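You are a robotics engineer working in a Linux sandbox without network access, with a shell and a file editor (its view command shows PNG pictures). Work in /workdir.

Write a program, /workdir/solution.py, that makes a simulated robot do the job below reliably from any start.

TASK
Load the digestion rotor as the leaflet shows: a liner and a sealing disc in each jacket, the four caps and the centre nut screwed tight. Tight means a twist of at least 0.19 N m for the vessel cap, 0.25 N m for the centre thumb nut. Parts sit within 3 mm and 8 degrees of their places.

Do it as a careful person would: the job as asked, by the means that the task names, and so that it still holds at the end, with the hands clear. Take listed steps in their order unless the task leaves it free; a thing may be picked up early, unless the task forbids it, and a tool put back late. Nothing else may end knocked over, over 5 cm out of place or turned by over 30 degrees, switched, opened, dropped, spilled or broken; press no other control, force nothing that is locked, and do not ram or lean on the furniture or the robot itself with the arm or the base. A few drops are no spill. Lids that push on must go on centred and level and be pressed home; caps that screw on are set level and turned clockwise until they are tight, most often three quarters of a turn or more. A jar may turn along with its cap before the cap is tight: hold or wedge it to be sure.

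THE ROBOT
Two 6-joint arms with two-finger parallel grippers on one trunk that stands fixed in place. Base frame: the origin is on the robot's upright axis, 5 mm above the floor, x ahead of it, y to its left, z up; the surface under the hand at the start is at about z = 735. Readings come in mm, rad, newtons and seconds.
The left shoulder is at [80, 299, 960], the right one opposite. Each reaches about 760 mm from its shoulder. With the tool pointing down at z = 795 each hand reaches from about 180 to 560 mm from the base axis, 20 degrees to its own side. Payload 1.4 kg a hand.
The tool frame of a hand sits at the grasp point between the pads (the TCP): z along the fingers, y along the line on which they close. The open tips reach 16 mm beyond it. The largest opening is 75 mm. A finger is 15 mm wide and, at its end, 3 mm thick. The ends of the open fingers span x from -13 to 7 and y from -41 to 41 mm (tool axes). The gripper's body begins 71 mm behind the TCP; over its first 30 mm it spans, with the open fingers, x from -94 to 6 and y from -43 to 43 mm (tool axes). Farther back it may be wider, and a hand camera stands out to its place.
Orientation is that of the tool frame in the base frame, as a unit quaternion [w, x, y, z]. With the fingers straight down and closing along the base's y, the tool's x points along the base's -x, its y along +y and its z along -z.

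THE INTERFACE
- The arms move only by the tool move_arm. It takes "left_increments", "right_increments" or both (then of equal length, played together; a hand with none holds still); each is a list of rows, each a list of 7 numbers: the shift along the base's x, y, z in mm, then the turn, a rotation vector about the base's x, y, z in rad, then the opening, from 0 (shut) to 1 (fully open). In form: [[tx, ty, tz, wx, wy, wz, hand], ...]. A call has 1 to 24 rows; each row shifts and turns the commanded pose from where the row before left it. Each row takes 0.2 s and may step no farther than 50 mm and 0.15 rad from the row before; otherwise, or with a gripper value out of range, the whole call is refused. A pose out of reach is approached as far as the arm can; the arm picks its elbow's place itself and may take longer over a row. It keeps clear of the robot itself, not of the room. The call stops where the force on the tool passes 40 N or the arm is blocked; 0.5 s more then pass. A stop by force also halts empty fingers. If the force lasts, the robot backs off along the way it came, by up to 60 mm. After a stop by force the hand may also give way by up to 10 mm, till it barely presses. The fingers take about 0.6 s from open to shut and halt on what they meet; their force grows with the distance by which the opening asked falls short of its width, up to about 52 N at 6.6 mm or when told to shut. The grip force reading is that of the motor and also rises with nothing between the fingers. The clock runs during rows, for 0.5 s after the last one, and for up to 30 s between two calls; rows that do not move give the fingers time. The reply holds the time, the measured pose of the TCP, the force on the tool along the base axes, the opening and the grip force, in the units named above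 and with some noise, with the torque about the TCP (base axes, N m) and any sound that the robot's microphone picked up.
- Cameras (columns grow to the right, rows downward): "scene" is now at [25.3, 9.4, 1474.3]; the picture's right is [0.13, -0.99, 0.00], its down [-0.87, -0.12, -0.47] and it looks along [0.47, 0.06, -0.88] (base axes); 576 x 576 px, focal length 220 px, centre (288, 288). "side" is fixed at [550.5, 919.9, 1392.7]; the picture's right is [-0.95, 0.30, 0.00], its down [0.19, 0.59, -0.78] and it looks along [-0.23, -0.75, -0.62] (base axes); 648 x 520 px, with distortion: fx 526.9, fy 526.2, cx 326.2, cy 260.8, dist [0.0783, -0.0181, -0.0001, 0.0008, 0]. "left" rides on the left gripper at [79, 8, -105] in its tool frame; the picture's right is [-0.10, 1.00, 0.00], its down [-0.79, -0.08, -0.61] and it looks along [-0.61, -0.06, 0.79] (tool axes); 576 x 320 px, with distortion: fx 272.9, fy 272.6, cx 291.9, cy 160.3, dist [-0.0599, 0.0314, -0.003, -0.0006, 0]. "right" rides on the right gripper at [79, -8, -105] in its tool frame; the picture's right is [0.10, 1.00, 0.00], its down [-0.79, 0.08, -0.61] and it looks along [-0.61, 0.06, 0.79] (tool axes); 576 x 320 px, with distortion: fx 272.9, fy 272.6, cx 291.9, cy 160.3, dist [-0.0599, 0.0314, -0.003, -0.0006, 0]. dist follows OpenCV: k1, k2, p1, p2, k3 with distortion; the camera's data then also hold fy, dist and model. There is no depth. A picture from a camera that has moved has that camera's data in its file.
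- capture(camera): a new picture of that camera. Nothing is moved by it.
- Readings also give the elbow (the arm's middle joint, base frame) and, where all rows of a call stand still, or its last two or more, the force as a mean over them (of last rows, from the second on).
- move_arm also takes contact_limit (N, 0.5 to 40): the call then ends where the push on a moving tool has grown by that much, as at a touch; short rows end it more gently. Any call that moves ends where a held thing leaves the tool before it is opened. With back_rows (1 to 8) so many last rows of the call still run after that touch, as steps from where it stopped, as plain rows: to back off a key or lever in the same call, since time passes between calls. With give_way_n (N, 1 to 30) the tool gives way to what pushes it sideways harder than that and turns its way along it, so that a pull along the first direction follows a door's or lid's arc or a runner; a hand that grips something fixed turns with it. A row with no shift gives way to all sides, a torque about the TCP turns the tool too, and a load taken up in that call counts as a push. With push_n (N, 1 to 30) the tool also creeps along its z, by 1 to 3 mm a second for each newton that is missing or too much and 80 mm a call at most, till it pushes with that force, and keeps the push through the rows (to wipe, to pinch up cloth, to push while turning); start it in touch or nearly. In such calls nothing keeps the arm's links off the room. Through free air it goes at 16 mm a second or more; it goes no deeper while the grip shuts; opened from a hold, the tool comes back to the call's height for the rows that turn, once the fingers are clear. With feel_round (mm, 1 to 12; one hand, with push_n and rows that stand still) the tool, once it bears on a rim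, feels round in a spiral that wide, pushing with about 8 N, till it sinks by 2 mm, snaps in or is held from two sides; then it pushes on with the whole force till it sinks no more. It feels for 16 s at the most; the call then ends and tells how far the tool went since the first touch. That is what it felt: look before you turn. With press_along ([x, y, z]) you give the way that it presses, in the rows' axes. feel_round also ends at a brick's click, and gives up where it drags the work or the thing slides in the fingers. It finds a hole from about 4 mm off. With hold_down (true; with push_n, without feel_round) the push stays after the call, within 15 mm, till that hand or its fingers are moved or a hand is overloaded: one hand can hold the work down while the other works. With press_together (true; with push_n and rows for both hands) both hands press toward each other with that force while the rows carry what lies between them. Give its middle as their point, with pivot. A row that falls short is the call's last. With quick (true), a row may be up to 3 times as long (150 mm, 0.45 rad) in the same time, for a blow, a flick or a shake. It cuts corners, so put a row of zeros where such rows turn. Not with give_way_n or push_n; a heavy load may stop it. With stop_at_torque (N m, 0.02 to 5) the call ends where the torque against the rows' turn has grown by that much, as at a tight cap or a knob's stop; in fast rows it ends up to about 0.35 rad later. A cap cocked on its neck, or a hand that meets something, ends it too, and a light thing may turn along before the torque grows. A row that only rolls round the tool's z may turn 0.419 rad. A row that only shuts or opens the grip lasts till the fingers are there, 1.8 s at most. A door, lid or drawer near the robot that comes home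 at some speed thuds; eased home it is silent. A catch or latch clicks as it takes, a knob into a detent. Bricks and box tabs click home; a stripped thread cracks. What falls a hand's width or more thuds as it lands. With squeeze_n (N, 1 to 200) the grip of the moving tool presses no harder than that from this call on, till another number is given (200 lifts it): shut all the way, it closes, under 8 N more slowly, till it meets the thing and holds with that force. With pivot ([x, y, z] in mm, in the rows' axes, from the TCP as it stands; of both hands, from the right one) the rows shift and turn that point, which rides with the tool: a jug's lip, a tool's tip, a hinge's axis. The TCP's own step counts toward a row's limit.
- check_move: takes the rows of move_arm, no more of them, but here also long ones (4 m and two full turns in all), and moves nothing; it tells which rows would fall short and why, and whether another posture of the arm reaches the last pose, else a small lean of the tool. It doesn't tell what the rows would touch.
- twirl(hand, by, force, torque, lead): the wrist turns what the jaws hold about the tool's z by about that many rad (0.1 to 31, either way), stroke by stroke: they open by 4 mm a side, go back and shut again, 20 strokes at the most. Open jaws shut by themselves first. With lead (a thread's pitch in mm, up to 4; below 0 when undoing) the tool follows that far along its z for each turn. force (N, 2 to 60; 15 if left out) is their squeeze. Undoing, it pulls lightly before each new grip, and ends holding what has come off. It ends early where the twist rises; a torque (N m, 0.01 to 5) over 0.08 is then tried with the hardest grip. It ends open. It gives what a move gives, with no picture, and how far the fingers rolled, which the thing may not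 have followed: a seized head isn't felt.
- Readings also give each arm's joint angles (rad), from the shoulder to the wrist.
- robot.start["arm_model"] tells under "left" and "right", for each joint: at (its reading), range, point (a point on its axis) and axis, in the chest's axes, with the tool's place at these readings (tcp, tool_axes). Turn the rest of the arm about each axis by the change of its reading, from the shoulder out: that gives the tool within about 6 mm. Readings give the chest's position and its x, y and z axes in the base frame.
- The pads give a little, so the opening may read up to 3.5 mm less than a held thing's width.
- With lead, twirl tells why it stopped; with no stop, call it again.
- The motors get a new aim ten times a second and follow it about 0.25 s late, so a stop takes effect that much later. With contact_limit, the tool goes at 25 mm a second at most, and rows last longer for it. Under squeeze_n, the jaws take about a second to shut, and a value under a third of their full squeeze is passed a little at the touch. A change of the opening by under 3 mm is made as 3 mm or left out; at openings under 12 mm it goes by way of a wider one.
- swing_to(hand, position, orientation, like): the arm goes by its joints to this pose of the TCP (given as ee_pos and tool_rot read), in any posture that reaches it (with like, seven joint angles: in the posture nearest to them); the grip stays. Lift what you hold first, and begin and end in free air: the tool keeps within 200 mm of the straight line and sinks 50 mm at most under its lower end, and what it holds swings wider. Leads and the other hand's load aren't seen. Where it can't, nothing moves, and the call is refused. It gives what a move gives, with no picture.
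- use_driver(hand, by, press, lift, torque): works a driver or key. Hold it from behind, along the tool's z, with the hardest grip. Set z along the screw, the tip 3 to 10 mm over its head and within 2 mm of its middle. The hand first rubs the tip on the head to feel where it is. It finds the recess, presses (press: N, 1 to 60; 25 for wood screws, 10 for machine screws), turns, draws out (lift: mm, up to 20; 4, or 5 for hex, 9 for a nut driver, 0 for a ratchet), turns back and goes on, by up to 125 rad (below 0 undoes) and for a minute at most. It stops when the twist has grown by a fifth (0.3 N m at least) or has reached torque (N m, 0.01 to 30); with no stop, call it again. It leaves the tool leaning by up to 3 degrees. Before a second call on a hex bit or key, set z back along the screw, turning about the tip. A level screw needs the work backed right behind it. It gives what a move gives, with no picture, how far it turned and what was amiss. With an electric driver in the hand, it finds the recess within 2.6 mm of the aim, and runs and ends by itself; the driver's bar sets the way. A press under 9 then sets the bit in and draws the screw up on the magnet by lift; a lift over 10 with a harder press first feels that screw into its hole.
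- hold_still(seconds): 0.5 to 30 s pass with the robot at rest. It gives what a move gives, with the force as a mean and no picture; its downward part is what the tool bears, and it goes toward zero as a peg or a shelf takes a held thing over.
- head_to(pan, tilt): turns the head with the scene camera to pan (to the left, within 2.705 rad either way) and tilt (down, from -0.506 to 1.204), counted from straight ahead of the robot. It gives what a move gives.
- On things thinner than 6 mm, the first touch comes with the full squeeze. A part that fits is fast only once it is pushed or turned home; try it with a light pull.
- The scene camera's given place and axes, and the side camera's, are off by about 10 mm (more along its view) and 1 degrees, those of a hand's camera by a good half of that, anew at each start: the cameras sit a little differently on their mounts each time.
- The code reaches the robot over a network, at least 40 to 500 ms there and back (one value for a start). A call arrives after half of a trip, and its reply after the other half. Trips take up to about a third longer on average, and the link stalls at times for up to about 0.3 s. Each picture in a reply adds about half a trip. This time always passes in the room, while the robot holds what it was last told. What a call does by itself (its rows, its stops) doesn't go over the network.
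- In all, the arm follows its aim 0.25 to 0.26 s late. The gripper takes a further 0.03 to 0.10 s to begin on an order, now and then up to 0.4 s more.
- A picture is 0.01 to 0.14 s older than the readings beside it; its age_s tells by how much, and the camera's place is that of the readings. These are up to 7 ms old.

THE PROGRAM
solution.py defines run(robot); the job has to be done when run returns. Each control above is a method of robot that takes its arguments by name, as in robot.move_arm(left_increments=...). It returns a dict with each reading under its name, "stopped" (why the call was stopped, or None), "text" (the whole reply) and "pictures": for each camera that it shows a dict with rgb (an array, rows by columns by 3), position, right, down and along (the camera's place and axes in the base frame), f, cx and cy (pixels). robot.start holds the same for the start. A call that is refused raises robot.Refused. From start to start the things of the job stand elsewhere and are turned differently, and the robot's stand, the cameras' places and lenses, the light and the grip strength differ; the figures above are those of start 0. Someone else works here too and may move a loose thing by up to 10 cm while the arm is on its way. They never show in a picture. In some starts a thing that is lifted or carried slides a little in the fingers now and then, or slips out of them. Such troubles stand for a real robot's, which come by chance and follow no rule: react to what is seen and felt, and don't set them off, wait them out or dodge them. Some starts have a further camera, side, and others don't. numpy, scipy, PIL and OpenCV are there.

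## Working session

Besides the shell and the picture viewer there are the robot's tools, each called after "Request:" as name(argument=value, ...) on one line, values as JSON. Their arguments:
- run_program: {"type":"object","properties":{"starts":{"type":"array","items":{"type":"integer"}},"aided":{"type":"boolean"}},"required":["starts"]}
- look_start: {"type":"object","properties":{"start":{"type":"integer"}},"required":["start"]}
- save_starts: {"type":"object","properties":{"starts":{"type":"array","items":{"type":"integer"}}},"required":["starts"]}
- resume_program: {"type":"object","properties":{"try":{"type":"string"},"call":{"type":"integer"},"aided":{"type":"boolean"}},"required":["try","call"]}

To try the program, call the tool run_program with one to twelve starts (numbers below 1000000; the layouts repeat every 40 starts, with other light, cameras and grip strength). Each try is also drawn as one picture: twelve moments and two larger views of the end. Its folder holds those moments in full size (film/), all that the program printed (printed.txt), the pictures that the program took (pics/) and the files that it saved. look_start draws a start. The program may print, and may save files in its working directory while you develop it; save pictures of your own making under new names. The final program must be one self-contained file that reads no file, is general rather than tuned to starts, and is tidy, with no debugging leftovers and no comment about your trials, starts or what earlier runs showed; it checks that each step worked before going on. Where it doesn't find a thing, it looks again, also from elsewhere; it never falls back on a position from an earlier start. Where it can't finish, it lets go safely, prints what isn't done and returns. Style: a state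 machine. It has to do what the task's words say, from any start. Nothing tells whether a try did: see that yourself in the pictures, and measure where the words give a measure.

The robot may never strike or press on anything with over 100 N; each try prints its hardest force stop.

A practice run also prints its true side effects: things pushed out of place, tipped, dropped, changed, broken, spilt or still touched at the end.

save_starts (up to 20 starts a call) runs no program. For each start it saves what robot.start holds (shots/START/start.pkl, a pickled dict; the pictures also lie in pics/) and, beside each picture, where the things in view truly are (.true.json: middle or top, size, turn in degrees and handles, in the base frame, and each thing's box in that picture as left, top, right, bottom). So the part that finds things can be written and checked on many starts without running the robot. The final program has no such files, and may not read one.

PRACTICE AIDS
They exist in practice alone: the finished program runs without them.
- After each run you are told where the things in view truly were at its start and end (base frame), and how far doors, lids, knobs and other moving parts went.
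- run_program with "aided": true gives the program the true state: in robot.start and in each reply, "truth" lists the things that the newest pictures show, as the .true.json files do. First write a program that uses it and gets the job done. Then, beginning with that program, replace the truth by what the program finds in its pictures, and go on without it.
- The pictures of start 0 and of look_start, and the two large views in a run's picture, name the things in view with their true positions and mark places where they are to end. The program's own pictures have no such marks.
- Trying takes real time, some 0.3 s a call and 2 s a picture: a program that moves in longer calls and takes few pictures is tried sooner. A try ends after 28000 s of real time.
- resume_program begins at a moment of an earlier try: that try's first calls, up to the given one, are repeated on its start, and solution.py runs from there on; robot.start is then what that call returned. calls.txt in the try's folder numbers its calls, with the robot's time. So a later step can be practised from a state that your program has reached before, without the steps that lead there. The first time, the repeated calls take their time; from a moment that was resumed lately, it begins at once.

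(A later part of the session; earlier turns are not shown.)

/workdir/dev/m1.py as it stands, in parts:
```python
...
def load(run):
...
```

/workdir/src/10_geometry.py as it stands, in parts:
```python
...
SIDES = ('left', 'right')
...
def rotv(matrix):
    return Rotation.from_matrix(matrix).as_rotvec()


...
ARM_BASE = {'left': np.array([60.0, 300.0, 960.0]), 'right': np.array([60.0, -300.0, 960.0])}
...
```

```bash
cd /workdir && sed -n 301,660p src/80_job.py
```

```text
    def give_up(self, kind):
        """Forget the loose parts of a kind, of which none can be taken, and search for others."""
        world = self.world
        world.falls.setdefault(kind.name, world.rotor.p)
        world.dismissed = 3 * [(kind, part.centre()) for part in world.loose(kind)]
        for part in world.loose(kind):
            part.parent = None
        self.failed.clear()
        return self.search

    def turn(self, target):
        """Turn the seated cap or nut stroke by stroke until it has been turned so far clockwise in all.

        True if the twist has stopped the hand twice running before that."""
        part, seat, kind = self.plan.part, self.plan.seat, self.plan.part.kind
        thread, sense, stops = THREADS[kind.name], np.sign(target - self.turned), 0
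        lowest = self.place_of(seat) + up(kind.grip - thread.length)
        costs = posture_costs(self.world, lowest, release_gap(kind), self.around(kind, seat.base), 45)
        side, tilt, low, high = best_stroke(costs, self.arm.side)
        arm, middle = self.use(side), (low + high) / 2

        def pose(yaw, rise=0.0):
            R = tool_axes(yaw, tilt)
            return grip_place(part) + up(rise - 1) - R @ GRIP_POINT, R

        def arc(start, end, step, rise=0.0):
            yaws = np.linspace(start, end, math.ceil(abs(end - start) / step) + 1)[1:]
            path = [arm.tool.solve(*pose(yaw, rise)) for yaw in yaws]
            if any(q is None or q[2] < JOINT_LOW[2] + 0.12 for q in path):
                raise Stopped('the stroke is out of reach')
            return path

        def yaw_now():
            return middle + wrap(tool_yaw(arm.tool.pose()[1]) - middle)

        arm.gap = release_gap(kind)
        arm.reach(*pose(middle, 28))
        arm.look()
        if arm.off_by(*pose(middle, 28), GRIP_POINT) > 20:
            raise Stopped('the rotor has moved')
        arm.settle(*pose(middle, 28), GRIP_POINT, 3.5)
        arm.glide((*pose(middle), 6))
        while stops < 2 and sense * (target - self.turned) > 0:
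            start, end = middle + sense * (high - middle) * np.array([not stops, -1])
            arm.follow(arc(yaw_now(), start, 0.3), quick=True)
            self.touched_rotor(1 + 4 * stops)
            arm.look()
            arm.settle(*pose(start), GRIP_POINT, 2.5)
            arm.grip(0)
            if arm.off_by(*pose(start), GRIP_POINT) > 10:
                raise Stopped('the fingers have shut in the wrong place')
            start = yaw_now()
            brisk = 0 if stops else thread.angle - 1 - self.turned
            slow_from = end if sense < 0 else max(end, start - max(0.08, brisk))
            try:
                arm.follow(arc(start, slow_from, 0.22, -1.5 * sense) + arc(slow_from, end, 0.04, -1.5), free=False,
                           quick=True, stop_at_torque=thread.torque + (0.05 if sense > 0 else 0.5))
                stops = 0
            except Stopped:
                stops = stops + 1 if abs(start - yaw_now()) < 0.35 or sense > 0 and self.turned > thread.angle + 1 else 1
            self.turned += start - yaw_now()
            part.p = seat.foot - up(thread.length * np.clip(self.turned / thread.angle, 0, 1))
            arm.grip(release_gap(kind))
        arm.rise(30)
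        self.touched_rotor(5)
        return stops == 2

    def abandon(self):
        """Note that the plan did not work, and get the hand free for another."""
        self.note_failure()
        if self.arm.held():
            self.plan.part.flats_known = False
            return self.set_down
        self.arm.rise(HOVER)
        return self.choose

    # ---- states

    def survey(self):
        """Find everything from above, then learn each arm's errors by looking at the rotor."""
        world = self.world
        for side in SIDES:
            world.fit_fingers(world.view(side, self.robot.start['pictures'][side]))
        view = self.overview()
        world.find_bench(view)
        world.find_missing(view)
        world.clutter = Clutter(world, view)
        for spot in grid((420, 560, 280), (0, 180, -180, 360, -360), [world.bench.p[2] + 30]):
            if world.rotor.parent is None:
                self.look_at(spot)
        if world.rotor.parent is None:
            return self.finish
        for side in ('right', 'left'):
            for skew in (0.8, -0.8):
                self.look_at(world.rotor.pose()[0] + up(30), skew, [side])
        return self.search

    def search(self):
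        """Look for what is missing from the head, then from the hands till every spot of the bench has been seen."""
        world = self.world
        for _ in range(6):
            dismissed, view = len(world.dismissed), self.overview()
            self.find_in(view)
            if len(world.dismissed) == dismissed:
                break
        spots = 30 * np.unique(np.rint(world.spots / 30), axis=0) + world.bench.p + up(10)
        for thing in world.located():
            spots = spots[norm(spots[:, :2] - thing.centre()[:2]) > thing.kind.radius + 12]
        unlikely = 400.0 * world.plainly_shown(view, spots) + 10 * np.maximum(0, CHEST_PLATE[1][0] - spots[:, 0]) + \
            (norm(spots[:, :2] - self.plan.part.centre()[:2]) if self.plan else spots[:, 0] - spots[:, 1] / 4)
        spots, skew = spots[np.argsort(unlikely)], SKEWS[self.setbacks[None, 'search'] % 3]
        while len(spots) and world.missing():
            view = self.look_at(spots[0], skew)
            seen = world.plainly_shown(view, spots) | (norm(spots - spots[0]) < 45) if view else np.arange(len(spots)) == 0
            spots = spots[~seen]
            self.find_in(view)
        self.found = len(world.located())
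        return self.choose

    def choose(self):
        """Take the leaflet's next step."""
        world = self.world
        self.glance()
        if len(world.located()) < self.found:
            return self.search
        kind = next((kind for kind in LEAFLET_ORDER if self.open_seats(kind)), None)
        plan = self.plan_ahead() if kind is JACKET and not self.seated(JACKET) else NO_PLAN
        plan = plan if plan.cost < math.inf else self.plan_step(kind)
        if plan.cost == math.inf:
            return self.give_up(kind) if kind and self.may_retry(None, 'search', 4) else self.finish
        self.plan = plan
        if plan.dragging is not None:
            return self.drag
        return self.inspect if kind is JACKET and plan.seat and not plan.part.flats_known else self.approach

    def drag(self):
        """Set the shut fingertips on the part and draw it along the bench."""
        plan, part, (offset, R) = self.plan, self.plan.part, self.plan.dragging
        arm = self.use(plan.side)
        self.setbacks[part, 'drag'] += 1
        arm.gap, step = DRAG_GAP, (plan.spot - top_of(part)) / 5
        arm.reach(above(top_of(part), 25) + offset, R)
        part.loosen([2, 2, 0, 0, 0, 0])
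        arm.look()
        if part.parent is None or arm.off_by(above(top_of(part), 25) + offset, R, GRIP_POINT) > 15:
            return self.choose
        arm.settle(top_of(part) + offset + up(9), R, GRIP_POINT, 2)
        start = top_of(part) + offset - up(max(9, apart(part.p, ARM_BASE[arm.side]) / 40))    # a stretched arm is softer
        arm.glide((start, R, 4), free=False)
        for count in range(1, 6):
            arm.glide((start + count * step, R, 4), free=False)
            part.put(self.world.bench, part.p + step / 2, part.R, [6, 6, .2, .003, .003, .1])
            view = arm.look()
            if part.seen_in is not view or apart(arm.tool.pose()[0], top_of(part) + offset) > 6:
                break
        part.flats_known = False
        arm.rise(HOVER)
        arm.look()
        return self.choose

    def inspect(self):
        """See how the jacket's foot is turned, and plan the grasp accordingly."""
        jacket = self.plan.part
        for skew in SKEWS:
            if jacket.parent and not jacket.flats_known:
                view = self.look_at(jacket.pose()[0] + up(20), skew, [self.plan.side])
                if view and jacket.seen_in is view:
                    self.world.find_flats(view, jacket)
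        if jacket.parent:
            self.plan = self.make_plan([jacket], self.open_seats(JACKET))
        return self.approach if jacket.parent and self.plan.cost < math.inf else self.choose

    def approach(self):
        """Bring the open hand over the part and look at it closely."""
        plan, part = self.plan, self.plan.part
        arm = self.use(plan.side)
        expected, R = grip_place(part), tool_axes(plan.yaw, plan.tilt, plan.bank)
        arm.gap = pick_gap(part.kind)
        arm.reach(above(expected, HOVER) - R @ GRIP_POINT, R)
        part.loosen([2, 2, 0, 0, 0, 0])
        view = arm.look()
        if part.seen_in is view and not part.lying() and self.world.find_ends(view, part):
            return self.choose if self.may_retry(part, 'ends', 8) else self.abandon()
        if part.seen_in is view and apart(grip_place(part), expected) < 12:
            return self.grasp
        self.note_failure()
        if part.seen_in is not view and self.world.showing(view, part)[1] > 0.4:
            self.dismiss(part)
            self.find_in(view)
        return self.choose

    def grasp(self):
        """Lower the fingers round the part, shut them, check the width between them, and lift."""
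        arm, part, kind = self.arm, self.plan.part, self.plan.part.kind
        expected, R = grip_place(part), tool_axes(self.plan.yaw, self.plan.tilt, self.plan.bank)
        arm.glide((above(expected, 24) - R @ GRIP_POINT, R, 10), (expected - R @ GRIP_POINT, R, 6))
        view = arm.look()
        part.parent = self.world.bench      # from so low down, something else may hide it
        if arm.off_by(grip_place(part) - R @ GRIP_POINT, R, GRIP_POINT) > 10:
            return self.abandon()
        if kind is JACKET and part.seen_in is view:
            self.world.find_flats(view, part)
        arm.settle(grip_place(part) - R @ GRIP_POINT, R, GRIP_POINT, 1.8)
        arm.grip(0)
        if abs(arm.tool.gap - kind.width) > 4:
            arm.grip(pick_gap(kind))
            return self.abandon()
        p, axes = part.pose_in(arm.tool)
        held, axes = (p + axes[:, 2] * kind.grip) * [1, 0, 1], swing(axes[:, 2], axes[:, 2] * [1, 0, 1]) @ axes
        part.put(arm.tool, held - axes[:, 2] * kind.grip, axes, [1, .4, 1, .012, .015, .02], GRIP_POINT)
        arm.rise(40)
        self.setbacks[part, 'insert'] = self.setbacks[part, 'align'] = 0
        return self.carry if self.plan.seat else self.set_down

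    def set_down(self):
        """Put the held part on a free spot, to take it again in a better way."""
        arm, part, (spot, R) = self.arm, self.arm.held(), self.plan_leaving()
        self.plan = self.plan._replace(seat=None)
        self.setbacks[part, 'set down'] += 1
        arm.reach(*self.leaving_pose(spot + up(30), R))
        arm.look()
        arm.glide((*self.leaving_pose(spot + up(8), R), 10), (*self.leaving_pose(spot - up(2), R), 3), free=False)
        middle, (foot, axes) = part.centre() * [1, 1, 0], resting_pose(part.kind, part.pose()[1])
        arm.grip(pick_gap(part.kind))
        part.put(self.world.bench, middle + foot, axes, [3, 3, .2, .003, .003, .1])
        self.setbacks[part, 'laid'] += not part.upright()
        arm.rise(HOVER)
        view = arm.look()
        if not part.parent or part.seen_in is not view and not part.upright():
            self.lose(part)
        return self.choose

    def carry(self):
        arm, seat, kind = self.arm, self.plan.seat, self.plan.part.kind
        rise = kind.entry - kind.seat + 22
        yaw = self.best_holding_yaw(self.place_of(seat), self.around(kind, seat.base), rise)
        if yaw is None:
            return self.set_down
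        self.plan = self.plan._replace(yaw=yaw)
        if kind is SHIELD:
            self.look_past(*self.over_seat(rise))
        arm.reach(*self.over_seat(rise))
        return self.align

    def align(self):
        """Look at the held part and its seat together, and bring the one just over the other."""
        arm, part = self.arm, self.plan.part
        height = part.kind.entry - part.kind.seat + 5
        for count in range(4):
            view = arm.look()
            if not self.world.find_held(view, part):
                return self.abandon()
            if part.kind is JACKET and not part.flats_known:
                self.world.find_flats(view, part)
            if arm.off_by(*self.over_seat(self.height_over_seat()), np.array([-50, 0, -100])) > 20:
                return self.carry if self.may_retry(part, 'align', 8) else self.abandon()
            if count and arm.off_by(*self.over_seat(height), part.p) < 1.3:
                break
            arm.settle(*self.over_seat(height), part.p, 1.3)
        return self.insert

    def insert(self):
        """Lower the part into its seat; if it does not go in, aim again. A jacket is twisted till its flats match."""
        arm, part = self.arm, self.plan.part
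        entry, keyed = part.kind.entry - part.kind.seat, part.kind is JACKET
        home, tries = min(0.6 * entry, 7), 3 * part.flats_known if keyed else 30 if part.kind is SHIELD else 6
        arm.glide((*self.over_seat(max(-4, entry - 11)), 2.5), free=False)
        if keyed or entry > 8 and self.height_over_seat() < entry - 4.5:
            arm.glide((*self.over_seat(-3), 6), free=False)
        for twist in (0.05, 0.05, 0.05, -0.2, -0.05, -0.05, 0.15):
            if keyed and self.height_over_seat() > home:
                part.R = part.R @ rz(twist)
                arm.glide((*self.over_seat(-3), 6), free=False)
        self.touched_rotor()
        if self.height_over_seat() < home:
            if part.kind is SHIELD:
                self.world.rotor.p = part.pose()[0] * [1, 1, 0]
                self.touched_rotor(10)
            return self.release
        arm.rise(entry + 9 - self.height_over_seat(), 6)
        return self.align if self.may_retry(part, 'insert', tries) else self.abandon()

    def release(self):
        arm, part = self.arm, self.plan.part
        arm.grip(part.kind.width + 3.5)
        arm.grip(release_gap(part.kind))
        part.put(self.world.bench, *part.pose_in(self.world.bench), [2, 2, 2, .05, .05, .05])
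        arm.rise(30)
        return self.check

    def check(self):
        """See that the part sits in its seat; a cap or the nut may stand a little proud until its thread catches."""
        threaded = self.plan.part.kind.name in THREADS
        allowed, self.turned = 3.4 if threaded else 2.4, 0.0
        misfit = self.misfit(self.plan.seat.foot, allowed)
        if misfit is None or misfit >= allowed:
            return self.take_back(lost=misfit is None)
        return self.screw if threaded else self.choose

    def screw(self):
        """Turn a cap or the nut until it is tight, and see that it has gone down its thread."""
        thread = THREADS[self.plan.part.kind.name]
        stopped = self.turn(thread.angle + 20)
        allowed = 5.0 if self.turned > thread.angle - 2 else 2.4
        misfit = self.misfit(self.plan.seat.foot - up(thread.length), allowed)
        if misfit is None:
            return self.take_back(lost=True)
        if not stopped or misfit >= allowed:
            return self.unscrew
        self.tight.add(self.plan.part)
        return self.choose

    def unscrew(self):
        """Undo a cap or nut that has jammed or not caught, to set it on afresh."""
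        self.turned = min(self.turned, THREADS[self.plan.part.kind.name].angle)
        return self.finish if self.turn(-3) else self.take_back()

    def recover(self):
        """After a move has ended early, back away and find out how things stand."""
        arm, plan, part, empty = self.arm, self.plan, self.arm.held(), self.arm.empty()
        self.touched_rotor(5)
        if part and not empty:
            arm.rise(40)
            return self.carry if plan.seat and self.may_retry(part, 'align', 8) else self.abandon()
        if part:
            self.lose(part)
        arm.grip(min(FULL_GAP, max(arm.gap, release_gap(plan.part.kind) if plan else 0)))
        if part and plan.seat and apart(part.p, self.place_of(plan.seat)) < 8:
            arm.rise(15)
            return self.check
        arm.rise(40)
        if plan and plan.part in self.slack():
            return self.take_back(lost=True) if empty and self.misfit(plan.part.p, math.inf) is None else self.screw
        if plan and not part:
            self.note_failure()
        return self.choose

    def finish(self):
        """Put down what is held and take the hands away."""
        if self.arm.held():
            self.set_down()
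        for arm in self.arms.values():
            arm.park()
        return self.report

    def report(self):
        undone = ['%d x %s not in place' % (kind.count - len(self.seated(kind)), kind.name)
                  for kind in LEAFLET_ORDER if len(self.seated(kind)) < kind.count]
        undone += ['a %s not tight' % part.kind.name for part in self.slack()]
        print('Not done: ' + ', '.join(undone) if undone else 'The rotor is loaded; the caps and the nut are tight.')


def run(robot):
    Job(robot).run()
```

```bash
cd /workdir && ls -la /tmp/cal_* ; cat dev/g10.py; echo ------; cat dev/g14.py; ls -la runs/047_start244 | head -12
```

```text
-rw-r--r-- 1 agent agent 176750 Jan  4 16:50 /tmp/cal_045_start222.pkl
-rw-r--r-- 1 agent agent 192560 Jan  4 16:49 /tmp/cal_047_start233.pkl
-rw-r--r-- 1 agent agent 172428 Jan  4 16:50 /tmp/cal_047_start234.pkl
-rw-r--r-- 1 agent agent 178189 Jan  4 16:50 /tmp/cal_047_start235.pkl
-rw-r--r-- 1 agent agent 169596 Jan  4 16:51 /tmp/cal_047_start241.pkl
-rw-r--r-- 1 agent agent 178150 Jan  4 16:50 /tmp/cal_047_start242.pkl
-rw-r--r-- 1 agent agent 178154 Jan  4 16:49 /tmp/cal_047_start244.pkl
-rw-r--r-- 1 agent agent 176702 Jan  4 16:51 /tmp/cal_047_start57.pkl
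from rp import *
import re
np.set_printoptions(precision=2,suppress=True,linewidth=200)
rows=[]
for f in sorted(glob.glob('/workdir/runs/04[5-7]*/moves.pkl')):
    ms={}
    with open(f,'rb') as h:
        while True:
            try: m=pickle.load(h); ms[m[0]]=m
            except EOFError: break
    txt=open(f.replace('moves.pkl','out.txt')).read()
    L=[(int(m.group(1)),m.group(2),float(m.group(3)),float(m.group(4))) for m in re.finditer(r'#(\d+) look (\w+) [^\n]*rotor \[ *([-\d.]+) +([-\d.]+) *\] [-\d.]+ r\d',txt)]
    P=np.array([l[2:] for l in L]); med=ndimage.median_filter(P,size=(41,1),mode='nearest')
    for l,d in zip(L,P-med):
        if l[1]=='scene' or l[0]<40: continue
        k=max(n for n in ms if n<l[0] and ms[n][2]==l[1]); q=ms[k][6]
        rows.append((f.split('/')[-2],l[0],l[1],q,d@rz(q[0])[:2,:2]))
Q=np.array([r[3] for r in rows]); D=np.array([r[4] for r in rows])
for j in range(6):
    e=np.percentile(Q[:,j],[0,1,3,10,30,70,90,97,99,100])
    print(j,[ '%.2f:%.1f/%.1f'%(lo,D[m,0].mean(),norm(D[m]).mean()) for lo,hi in zip(e,e[1:]) for m in [(Q[:,j]>=lo)&(Q[:,j]<=hi)]])
seen=set()
for r in sorted(rows,key=lambda r:-norm(r[4]))[:150]:
    if (r[0],r[1]//60) not in seen: seen.add((r[0],r[1]//60)); print(*r)
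------
from rp import *
from scipy.optimize import least_squares
np.set_printoptions(precision=1,suppress=True,linewidth=220)
def solve(D,extra,verbose=False):
    e=D[-1]['est']
    names={'off':(6,[.012]*3+[.05]*3),'sag':(6,[1e-6,1.2e-3,1.5e-3,2.5e-3,3e-3,1e-6]),'play':(6,[1e-3]*6),'base':(6,[3,3,3,.006,.006,.003]),'mount':(6,[3,3,3,.012,.012,.012]),'rotor':(4,[20,20,20,.05])}
    names.update(extra)
    sig=np.concatenate([v[1] for v in names.values()]); sl={}; i=0
    for k,v in names.items(): sl[k]=slice(i,i+v[0]); i+=v[0]
    Ws=[]
    for d in D:
        J=jacobian(d['q']); p,R=forward(d['q']); rp_,rR=e[3]
        J=np.vstack([rR.T@(J[:3]+np.cross(J[3:].T,rp_-p-ARM_BASE[d['side']]).T),rR.T@J[3:]])
        C=np.linalg.inv(d['info']+1e-6*np.eye(6))+J@np.diag(Tool.SIGMA[3]**2)@J.T+np.diag([.5,.5,.1,0,0,.004])**2
        Ws.append(np.linalg.inv(np.linalg.cholesky(C)))
    def res(x,raw=False):
        x=x*sig; g=lambda k:x[sl[k]] if k in sl else np.zeros(6)
        out=[]
        for d,Wm in zip(D,Ws):
            q=d['q']
            qq=q+g('off')+(Tool.USUAL[1]+g('sag'))*gravity_load(q)+(Tool.USUAL[2]+g('play'))*d['play']+g('gain')*(q-[0,.7,1.3,.8,0,0])+g('sin')*np.sin(2*q)+g('cos')*np.cos(2*q)
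            p,R=forward(qq)
            if 'len' in sl:
                ends=np.vstack([link_ends(qq),p]); p=p+unit(np.diff(ends,axis=0)).T@g('len')
            b=g('base'); Rb=rotm(b[3:]); p,R=ARM_BASE[d['side']]+b[:3]+Rb@p,Rb@R
            m=g('mount'); cp,cR=p+R@(e[2][0]+m[:3]),R@rotm(m[3:])@e[2][1]
            r=g('rotor'); rp_,rR=e[3][0]+r[:3],rz(r[3])@e[3][1]
            cp,cR=(cp-rp_)@rR,rR.T@cR
            dR=d['pose'][1]@cR.T; t=np.r_[d['pose'][0]-dR@cp,rotv(dR)]
            out.append(np.r_[(rR@(t[:3]+np.cross(t[3:],(p-rp_)@rR)))@rz(q[0]),1e3*(rR@t[3:])@rz(q[0])] if raw else Wm@t*(q[2]>1.0))
        return np.array(out) if raw else np.r_[np.ravel(out),x/sig]
    s=least_squares(res,np.zeros(len(sig)),loss='soft_l1',f_scale=3,max_nfev=12)
    r=s.fun[:6*len(D)].reshape(-1,6)
    print('   ',list(extra),'cost %.0f'%s.cost,'rms %.2f'%np.sqrt((r**2).mean()),'worst',np.sort(norm(r))[-3:],*['%s %s'%(k,(s.x*sig)[sl[k]]*(1 if k=='len' else 1e3)) for k in ['off','sag']+list(extra)])
    raw=res(s.x,True); last=None
    for i in np.argsort([d['q'][2] for d in D]):
        d=D[i]
        if last is not None and norm(d['q']-last)<0.15: continue
        last=d['q']; print('%4d'%d['n'],np.array2string(d['q'],precision=2,floatmode='fixed',sign=' '),'%.2f'%d['sup'],np.rint(raw[i]).astype(int))
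for run in sys.argv[1:]:
    A=pickle.load(open('/tmp/cal_%s.pkl'%run,'rb'))
    for side in SIDES[1:]:
        D=[d for d in A if d['side']==side and d['sup']>0.65 and d['cnt']>60]
        print(run,side,len(D),'filter',D[-1]['est'][0][0]*1e3,'min elbow',min(d['q'][2] for d in D).round(2))
        for extra in [{}]: solve(D,extra)
total 343116
drwxr-xr-x   4 agent agent     12288 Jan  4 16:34 .
drwxr-xr-x 140 agent agent      4096 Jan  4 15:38 ..
-rw-r--r--   1 agent agent     22042 Jan  1  1970 calls.txt
-rw-r--r--   1 agent agent   2534528 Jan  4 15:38 clutter.npy
drwxr-xr-x   2 agent agent      4096 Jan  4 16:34 film
-rw-r--r--   1 agent agent   1068929 Jan  1  1970 film.png
-rw-r--r--   1 agent agent    889416 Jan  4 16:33 moves.pkl
-rw-r--r--   1 agent agent    145139 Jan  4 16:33 out.txt
drwxr-xr-x   2 agent agent     20480 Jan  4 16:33 pics
-rw-r--r--   1 agent agent       172 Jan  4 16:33 printed.txt
-rw-r--r--   1 agent agent 315051482 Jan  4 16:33 snaps.pkl
```

```bash
cd /workdir && sed -n 1,200p src/50_world.py
```

```text
# ---------------------------------------------------------------- finding and tracking things

def read_angles(side, reply):
    """Joint readings, sharpened with the finer reading of the TCP's place."""
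    joints, sign = reply[side + '_joint angles'], 1 if side == 'left' else -1
    q = np.array([-sign * joints[0], joints[1], joints[3], joints[4], sign * (joints[5] - PI / 2), sign * joints[6]])
    shifts = jacobian(q)[:3]
    error = reply[side + '_ee_pos'] - ARM_BASE[side] - forward(q)[0]
    return q + shifts.T @ np.linalg.solve(shifts @ shifts.T + EYE * 170.0 ** 2, error)


def workspace(step):
    """Points of the bench, in its frame, on which a part may stand."""
    spots = grid(np.arange(110, 860, step), np.arange(-860, 900, step), [0])
    return spots[np.hypot(spots[:, 0] - ARM_BASE['left'][0], abs(spots[:, 1]) - ARM_BASE['left'][1]) < 810]


def window(middle, reach, step):
    steps = np.arange(-(reach // step), reach // step + 1) * step
    return middle + grid(steps, steps, [0])


def extent(kind, cosine):
    """How far a part reaches from its middle in a direction that has this cosine with its axis."""
    sine = math.sqrt(max(0.0, 1 - cosine ** 2))
    return max((z - kind.height / 2) * cosine + solid.radius * sine for solid in kind.solids for z in (solid.bottom, solid.top))


def leaning_pose(kind, angle, direction, height=0.0):
    """Foot and axes of a part that leans so with its lowest point at the height, from the spot under its middle."""
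    R = rz(direction) @ ry(angle)
    return up(height + extent(kind, -R[2, 2])) - R[:, 2] * kind.height / 2, R


def resting_pose(kind, R):
    """The pose that a part settles in when it is let go with these axes."""
    angle = min((0, kind.lying, PI), key=lambda angle: abs(angle - lean(R)))
    return leaning_pose(kind, angle, bearing(R[:, 2 if angle == kind.lying else 0]))


def end_for_end(kind, p, R):
    return p + R[:, 2] * kind.height, R @ rx(PI)


def trial_poses(kind, stance):
    """The poses to try for a part that stands upright, has fallen over, or is propped up by something else."""
    directions = np.arange(24) * PI / 12
    if stance == STANDING:
        choices = []
    elif kind is SHIELD:
        choices = [(0, 0, 120), *grid(np.arange(1, 4) * 0.35, directions[::2], (5, 120))]
    elif stance == FALLEN:
        choices = [(PI, 0, 0), (PI, PI / 6, 0), *grid([kind.lying], directions, [0])]
    else:
        choices = grid(np.arange(1, 8) * PI / 8, directions[::2], [4])
    return [leaning_pose(kind, *choice) for choice in [(0, 0, 10 * (stance == PROPPED)), *choices]]


STANDING, FALLEN, PROPPED = range(3)
Fit = namedtuple('Fit', 'support count means cov')


class World:
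    """Where everything is, as far as the pictures have shown."""
    SOCKET_RIMS = np.vstack([np.vstack([circle(20.6, 32, 6), circle(23.8, 32, 6) @ rz(PI / 6)]) + socket
                             for socket in SOCKETS])

    def __init__(self, start):
        self.belief = belief = Belief()
        self.bench = Frame(belief, None, up(738), EYE, [0, 0, 10, 0, 0, 0])
        self.head = Frame(belief, None, np.zeros(3), EYE, np.zeros(6))
        self.tools = {side: Tool(belief, side, read_angles(side, start)) for side in SIDES}
        self.cameras = {'scene': Frame(belief, self.head, np.zeros(3), EYE, [10, 10, 16, .02, .02, .02])}
        for side, tool in self.tools.items():
            (p, R), (eye, axes) = forward(tool.q), picture_pose(start['pictures'][side])
            self.cameras[side] = Frame(belief, tool, (eye - ARM_BASE[side] - p) @ R, R.T @ axes, [7, 6, 8, .012, .012, .012])
        self.rotor = Thing(belief, ROTOR)
        self.parts = []
        self.mounts_known = set()
        self.clutter = None
        self.bench_edges = None
        self.spots = workspace(2.7)     # where a part may be
        self.falls = {}                 # for the name of a kind, where a part of it may last have fallen
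        self.dismissed = []             # kinds and places of finds that a closer look did not bear out

    def located(self):
        return [thing for thing in [self.rotor] + self.parts if thing.parent]

    def loose(self, kind):
        return [part for part in self.parts if part.parent is self.bench and part.kind is kind]

    def missing(self):
        """The kinds of which not all parts are located."""
        return [kind for kind in (SHIELD, JACKET, CAP, DISC, LINER, NUT)
                if sum(part.kind is kind for part in self.located()) < kind.count]

    def spare(self, kind):
        """A part of this kind that is not located."""
        for part in self.parts:
            if part.kind is kind and not part.parent:
                return part
        self.parts.append(Thing(self.belief, kind))
        return self.parts[-1]

    def view(self, name, picture):
        if name == 'scene':
            self.head.p, self.head.R = picture_pose(picture)
        return View(picture, self.cameras[name], list(self.tools.values()), self.bench.p[2])

    def observe(self, name, picture):
        """Confirm and sharpen the places of the things in a picture, and forget those that are gone."""
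        view, rotor, tool = self.view(name, picture), self.rotor, self.tools.get(name)
        if tool and tool.gap > 30 and all(part.parent is not tool for part in self.parts):
            self.fit_fingers(view)
        if rotor.parent is None or self.in_view(view, rotor) and self.confirm(view, rotor) is False:
            self.find_rotor(view)
        if tool and rotor.seen_in is view and not rotor.flats_known and all(part.parent is not rotor for part in self.parts):
            self.find_socket_flats(view)
        for part in sorted(self.parts, key=lambda part: norm(part.centre() - view.eye)):
            if part.parent in (self.bench, rotor, view.camera.parent) and self.in_view(view, part):
                there = self.confirm(view, part)
                if part.parent is self.bench and (there is False and self.gone(view, part) or self.absurd(part)):
                    part.parent = part.seen_in = None
        return view

    def find_bench(self, view):
        """Find the bench top's four edges. Where the robot hides it, it may go on a little."""
        xs, ys, middle = np.arange(60, 1100, 4), np.arange(-960, 961, 4), self.rotor.p if self.rotor.parent else [520, 0, 0]
        cells = grid(xs, ys, [0]).reshape(len(xs), len(ys), 3)
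        pixels = view.project(cells + self.bench.p)
        colours = view.sample(cv2.GaussianBlur(view.rgb, (0, 0), 1.2), pixels) + 6
        light, blueness = np.log(colours[..., 1]), np.log(colours[..., 2] / colours[..., 0])
        visible = ndimage.binary_erosion(view.sample(view.hidden, pixels, 1.0) < 0.5, iterations=4)
        plain = (abs(light - 4.75) < 0.35) & (abs(blueness - 0.2) < 0.1) & (ndimage.morphological_gradient(light, 5) < 0.13)
        plain = ndimage.binary_opening(plain, iterations=3)[visible]

        def plain_shares(angle):
            """The share of plain bench top in each strip, for strips across and along a direction."""
            strips = np.clip(np.rint((cells[visible] - middle) @ rz(angle) / 4).astype(int) + 250, 0, 500).T
            bands = abs(strips[1] - 250) < 110, abs(strips[0] - 265) < 60
            return np.array([(np.bincount(strip[band], plain[band], 501) + 2) / (np.bincount(strip[band], None, 501) + 4)
                             for strip, band in zip(strips, bands)])

        angle = max(np.arange(-25, 26) * PI / 180, key=lambda angle: np.square(np.diff(plain_shares(angle))).sum())
        bare = plain_shares(angle) < [[0.2], [0.07]]
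        bare[0, 210:291], bare[1, 125:376], bare[:, [0, -1]] = False, False, True
        self.bench_edges = middle, rz(angle), -4 * bare[:, 250::-1].argmax(1) - 6, 4 * bare[:, 250:].argmax(1) + 6
        hidden = view.sample(view.hidden, view.project(self.spots + self.bench.p), 1.0) > 0.5
        self.spots = self.spots[self.from_edge(self.spots) > np.where(hidden, -100, -10)]

    def from_edge(self, points):
        middle, axes, low, high = self.bench_edges
        local = ((points - middle) @ axes)[:, :2]
        return np.minimum(local - low, high - local).min(1)

    def plainly_shown(self, view, points):
        """Whether the view would show a part at each of these points."""
        pixels = view.project(points[:, None] + circle(15, 0, 6))
        return (view.sample(view.mask_of(self.located(), 1), pixels, 1.0) < 0.5).all(1) & self.near_enough(view, points)

    def near_enough(self, view, points):
        return (view.mm_per_pixel(points) < 1.7) | (view.camera.parent is self.head)

    def in_view(self, view, thing):
        offset = thing.centre() - view.eye
        return (view.camera.parent is self.head or norm(offset) < 480) and offset @ view.axes[:, 2] > 0.45 * norm(offset)

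    def showing(self, view, part):
        """How much of a part's colour the view shows at its place, and how much of that place is visible."""
        body, (p, R) = part.kind.body, part.pose()
        points = np.vstack([circle(0.7 * body.radius, z, 8) for z in np.linspace(body.bottom, body.top, 5)]) @ R.T + p
        nearer = [thing for thing in self.located()
                  if thing is not part and norm(thing.centre() - view.eye) < norm(part.centre() - view.eye)]
        return view.shows(body.colour, points, view.mask_of(nearer, 2))

    def gone(self, view, part):
        filled, visible = self.showing(view, part)
        return visible > 0.5 and filled < 0.2

    def dismissals(self, kind, place):
        return sum(other is kind and apart(spot, place) < 25 for other, spot in self.dismissed)

    def absurd(self, part):
        """Whether a part would be sunk into the bench or into another of its kind."""
        others = [other.centre() for other in self.located() if other is not part and other.kind is part.kind]
        return part.centre()[2] < self.bench.p[2] or any(norm(other - part.centre()) < part.kind.radius for other in others)

    def doubt(self, view, thing):
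        """Uncertainty in mm of a thing's place across the line of sight."""
        relative, centre = thing.motions() - view.camera.motions(), thing.centre()
        shift = relative[:3] + np.cross(relative[3:].T, centre).T
        across = np.cross(shift.T, unit(centre - view.eye)).T
        return math.sqrt(np.trace(across @ self.belief.cov @ across.T))

    def ends_match(self, view, disc):
        """From 1 if the view shows red where it should in the middle of a sealing disc, to 0 if the disc is turned over."""
        p, R = disc.pose()
        points = np.vstack([circle(5, z, 6) for z in (0, DISC.height)]) @ R.T + p
        pixels, red = view.project(points), cast(self.located(), view.eye, unit(points - view.eye))[1] == RED
        clear = 1 - view.sample(view.covered if disc.parent is view.camera.parent else view.hidden, pixels, 1.0)
```

```bash
cd /workdir/dev && cat g11.py; cat > g15.py <<'E'
from rp import *
np.set_printoptions(precision=1,suppress=True,linewidth=220)
for run in sys.argv[1:]:
    A=pickle.load(open('/tmp/cal_%s.pkl'%run,'rb'))
    for side in SIDES:
        D=[d for d in A if d['side']==side and d['sup']>0.65 and d['cnt']>60]
        if not D: continue
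        e=D[-1]['est']
        print(run,side,len(D),'off',e[0][0]*1e3,'sag',e[0][1]*1e3,'base',e[1][0]-ARM_BASE[side],rotv(e[1][1])*1e3)
E
python g15.py 045_start222 047_start233 047_start234 047_start235 047_start241 047_start242 047_start244 047_start57
```

```text
from rp import *
import re
for run in sys.argv[1:]:
    txt=open('/workdir/runs/%s/out.txt'%run).read()
    ns={int(m.group(1)) for m in re.finditer(r'#(\d+) look (?:left|right) [^\n]*rotor [^\n]* r\d',txt) if int(m.group(1))<640}
    out=[]
    for n,j,(name,pic,a,k,tr) in snaps(run,'o',ns):
        W=j.world; T=W.tools[name]; B=W.belief
        if n<14: continue
        v=W.observe(name,pic)
        est=(T.errors.copy(),T.parent.mean(),W.cameras[name].mean(),W.rotor.pose())
        B.cov[:]=0; cam=W.cameras[name]; B.cov[cam.slot,cam.slot]=np.diag(np.square([10,10,10,.05,.05,.05]))
        c0=B.cov.copy()
        for _ in range(2):
            f=W.fit(v,W.rotor); W.adopt(v,f.means,c0.copy())
        o=Outline.of_thing(v,W.rotor,W.located()); o.search(2)
        w=o.trust/(1+(o.misses()/1.1)**2)**2; w=w/(0.45**2*(1+w.sum()/15))
        sl=o.slopes(); (rp_,rR)=W.rotor.pose()
        sl[:,3:]-=np.cross(rp_,sl[:,:3]); sl=np.c_[sl[:,:3]@rR,sl[:,3:]@rR]
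        out.append(dict(n=n,side=name,q=T.q,play=T.play,pose=cam.pose_in(W.rotor),info=sl.T*w@sl,sup=f.support,cnt=f.count,est=est))
    pickle.dump(out,open('/tmp/cal_%s.pkl'%run,'wb'))
045_start222 left 39 off [ -7.2  17.7   3.4 -10.5 -34.7 -73.6] sag [ 0.   0.6 -0.4  1.7  4.8  0. ] base [-0.6  1.1  3.1] [  2.  -22.9  -0.4]
045_start222 right 82 off [-21.9   4.2  -2.4  93.8   3.2  61.4] sag [0.  1.2 0.6 2.6 5.6 0. ] base [11.4  3.1 -4.1] [  0.5 -20.7  -1.5]
047_start233 left 37 off [ -5.3   0.5  15.  -49.9 -37.9  18.1] sag [ 0.   1.  -1.8  1.2  3.9  0. ] base [-7.5  5.6  5.1] [  6.3 -15.8  -0.3]
047_start233 right 92 off [ -6.5  -8.9  -5.9  93.  -15.7   9.7] sag [ 0.   1.2  0.1 -0.8  0.6  0. ] base [10.1  1.  -6.2] [ -3.1 -15.1  -0.5]
047_start234 left 32 off [ -0.6  -4.   -0.8 -35.8 -30.6  57.6] sag [ 0.   1.2 -1.   1.6  5.2  0. ] base [-5.7  4.9  0.4] [ 4.1 -8.6 -0.2]
047_start234 right 83 off [ -0.8   7.6   1.5  36.4 -50.2 -29.8] sag [0.  0.7 0.2 1.  4.9 0. ] base [ 8.3  2.4 -1.6] [  3.  -15.9  -0.1]
047_start235 left 16 off [ -8.5   5.1  12.4   2.8 -21.  -29.9] sag [ 0.   0.8 -1.2 -0.2  1.2  0. ] base [-0.7  0.9  4.4] [  4.4 -15.1  -0.3]
047_start235 right 106 off [-21.8  18.8 -45.2 153.5  -1.  -38.5] sag [ 0.   0.4  2.2 -1.5  4.9  0. ] base [ 8.2 -3.4 -6.3] [-12.5 -12.3  -1.4]
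047_start241 left 19 off [ -6.6   0.6   6.6 -23.3  -0.4   4.6] sag [ 0.   0.4 -0.1  1.   2.   0. ] base [-1.7  4.   2. ] [ 2.5 -8.6 -0.4]
047_start241 right 97 off [ -14.3   -4.8   10.6   22.9   35.7 -103.5] sag [0.  1.  0.1 2.1 4.3 0. ] base [ 6.2 -4.7 -2.4] [ -1.9 -19.6  -1. ]
047_start242 left 45 off [ 0.4 11.3 -9.  29.7  4.8  6.4] sag [ 0.   0.6  0.1 -0.9 -1.2  0. ] base [ 1.6 -0.9 -1.7] [ -0.7 -12.3   0.1]
047_start242 right 71 off [  0.1  -2.   18.2 -25.3  -3.4  77.8] sag [ 0.   0.7 -0.5  2.   2.3  0. ] base [-3.1  0.5  0. ] [ -0.5 -16.4   0.2]
047_start244 left 56 off [-11.3   0.4   1.2 -54.2 -43.8 -27.1] sag [ 0.   0.6 -0.9  2.   2.1  0. ] base [-10.7   5.3   6.1] [ 3.7 -4.9 -0.7]
047_start244 right 68 off [-20.9   3.2 -19.8 117.1 -18.2  28.7] sag [0.  0.  0.9 2.5 5.1 0. ] base [ 9.7  4.2 -5.9] [-6.2 -7.9 -0.9]
047_start57 left 87 off [ 5.9 -1.1 -3.7 90.  10.  51.7] sag [0.  0.7 0.4 1.9 3.1 0. ] base [ 9.  -1.8 -2.3] [-9.5 -5.9  0.3]
047_start57 right 34 off [ 14.5   7.4  13.6   1.6 -19.5  48.7] sag [0.  0.5 0.1 1.3 6.9 0. ] base [-2.6 -0.9  2.1] [  1.2 -22.8   0.8]
```

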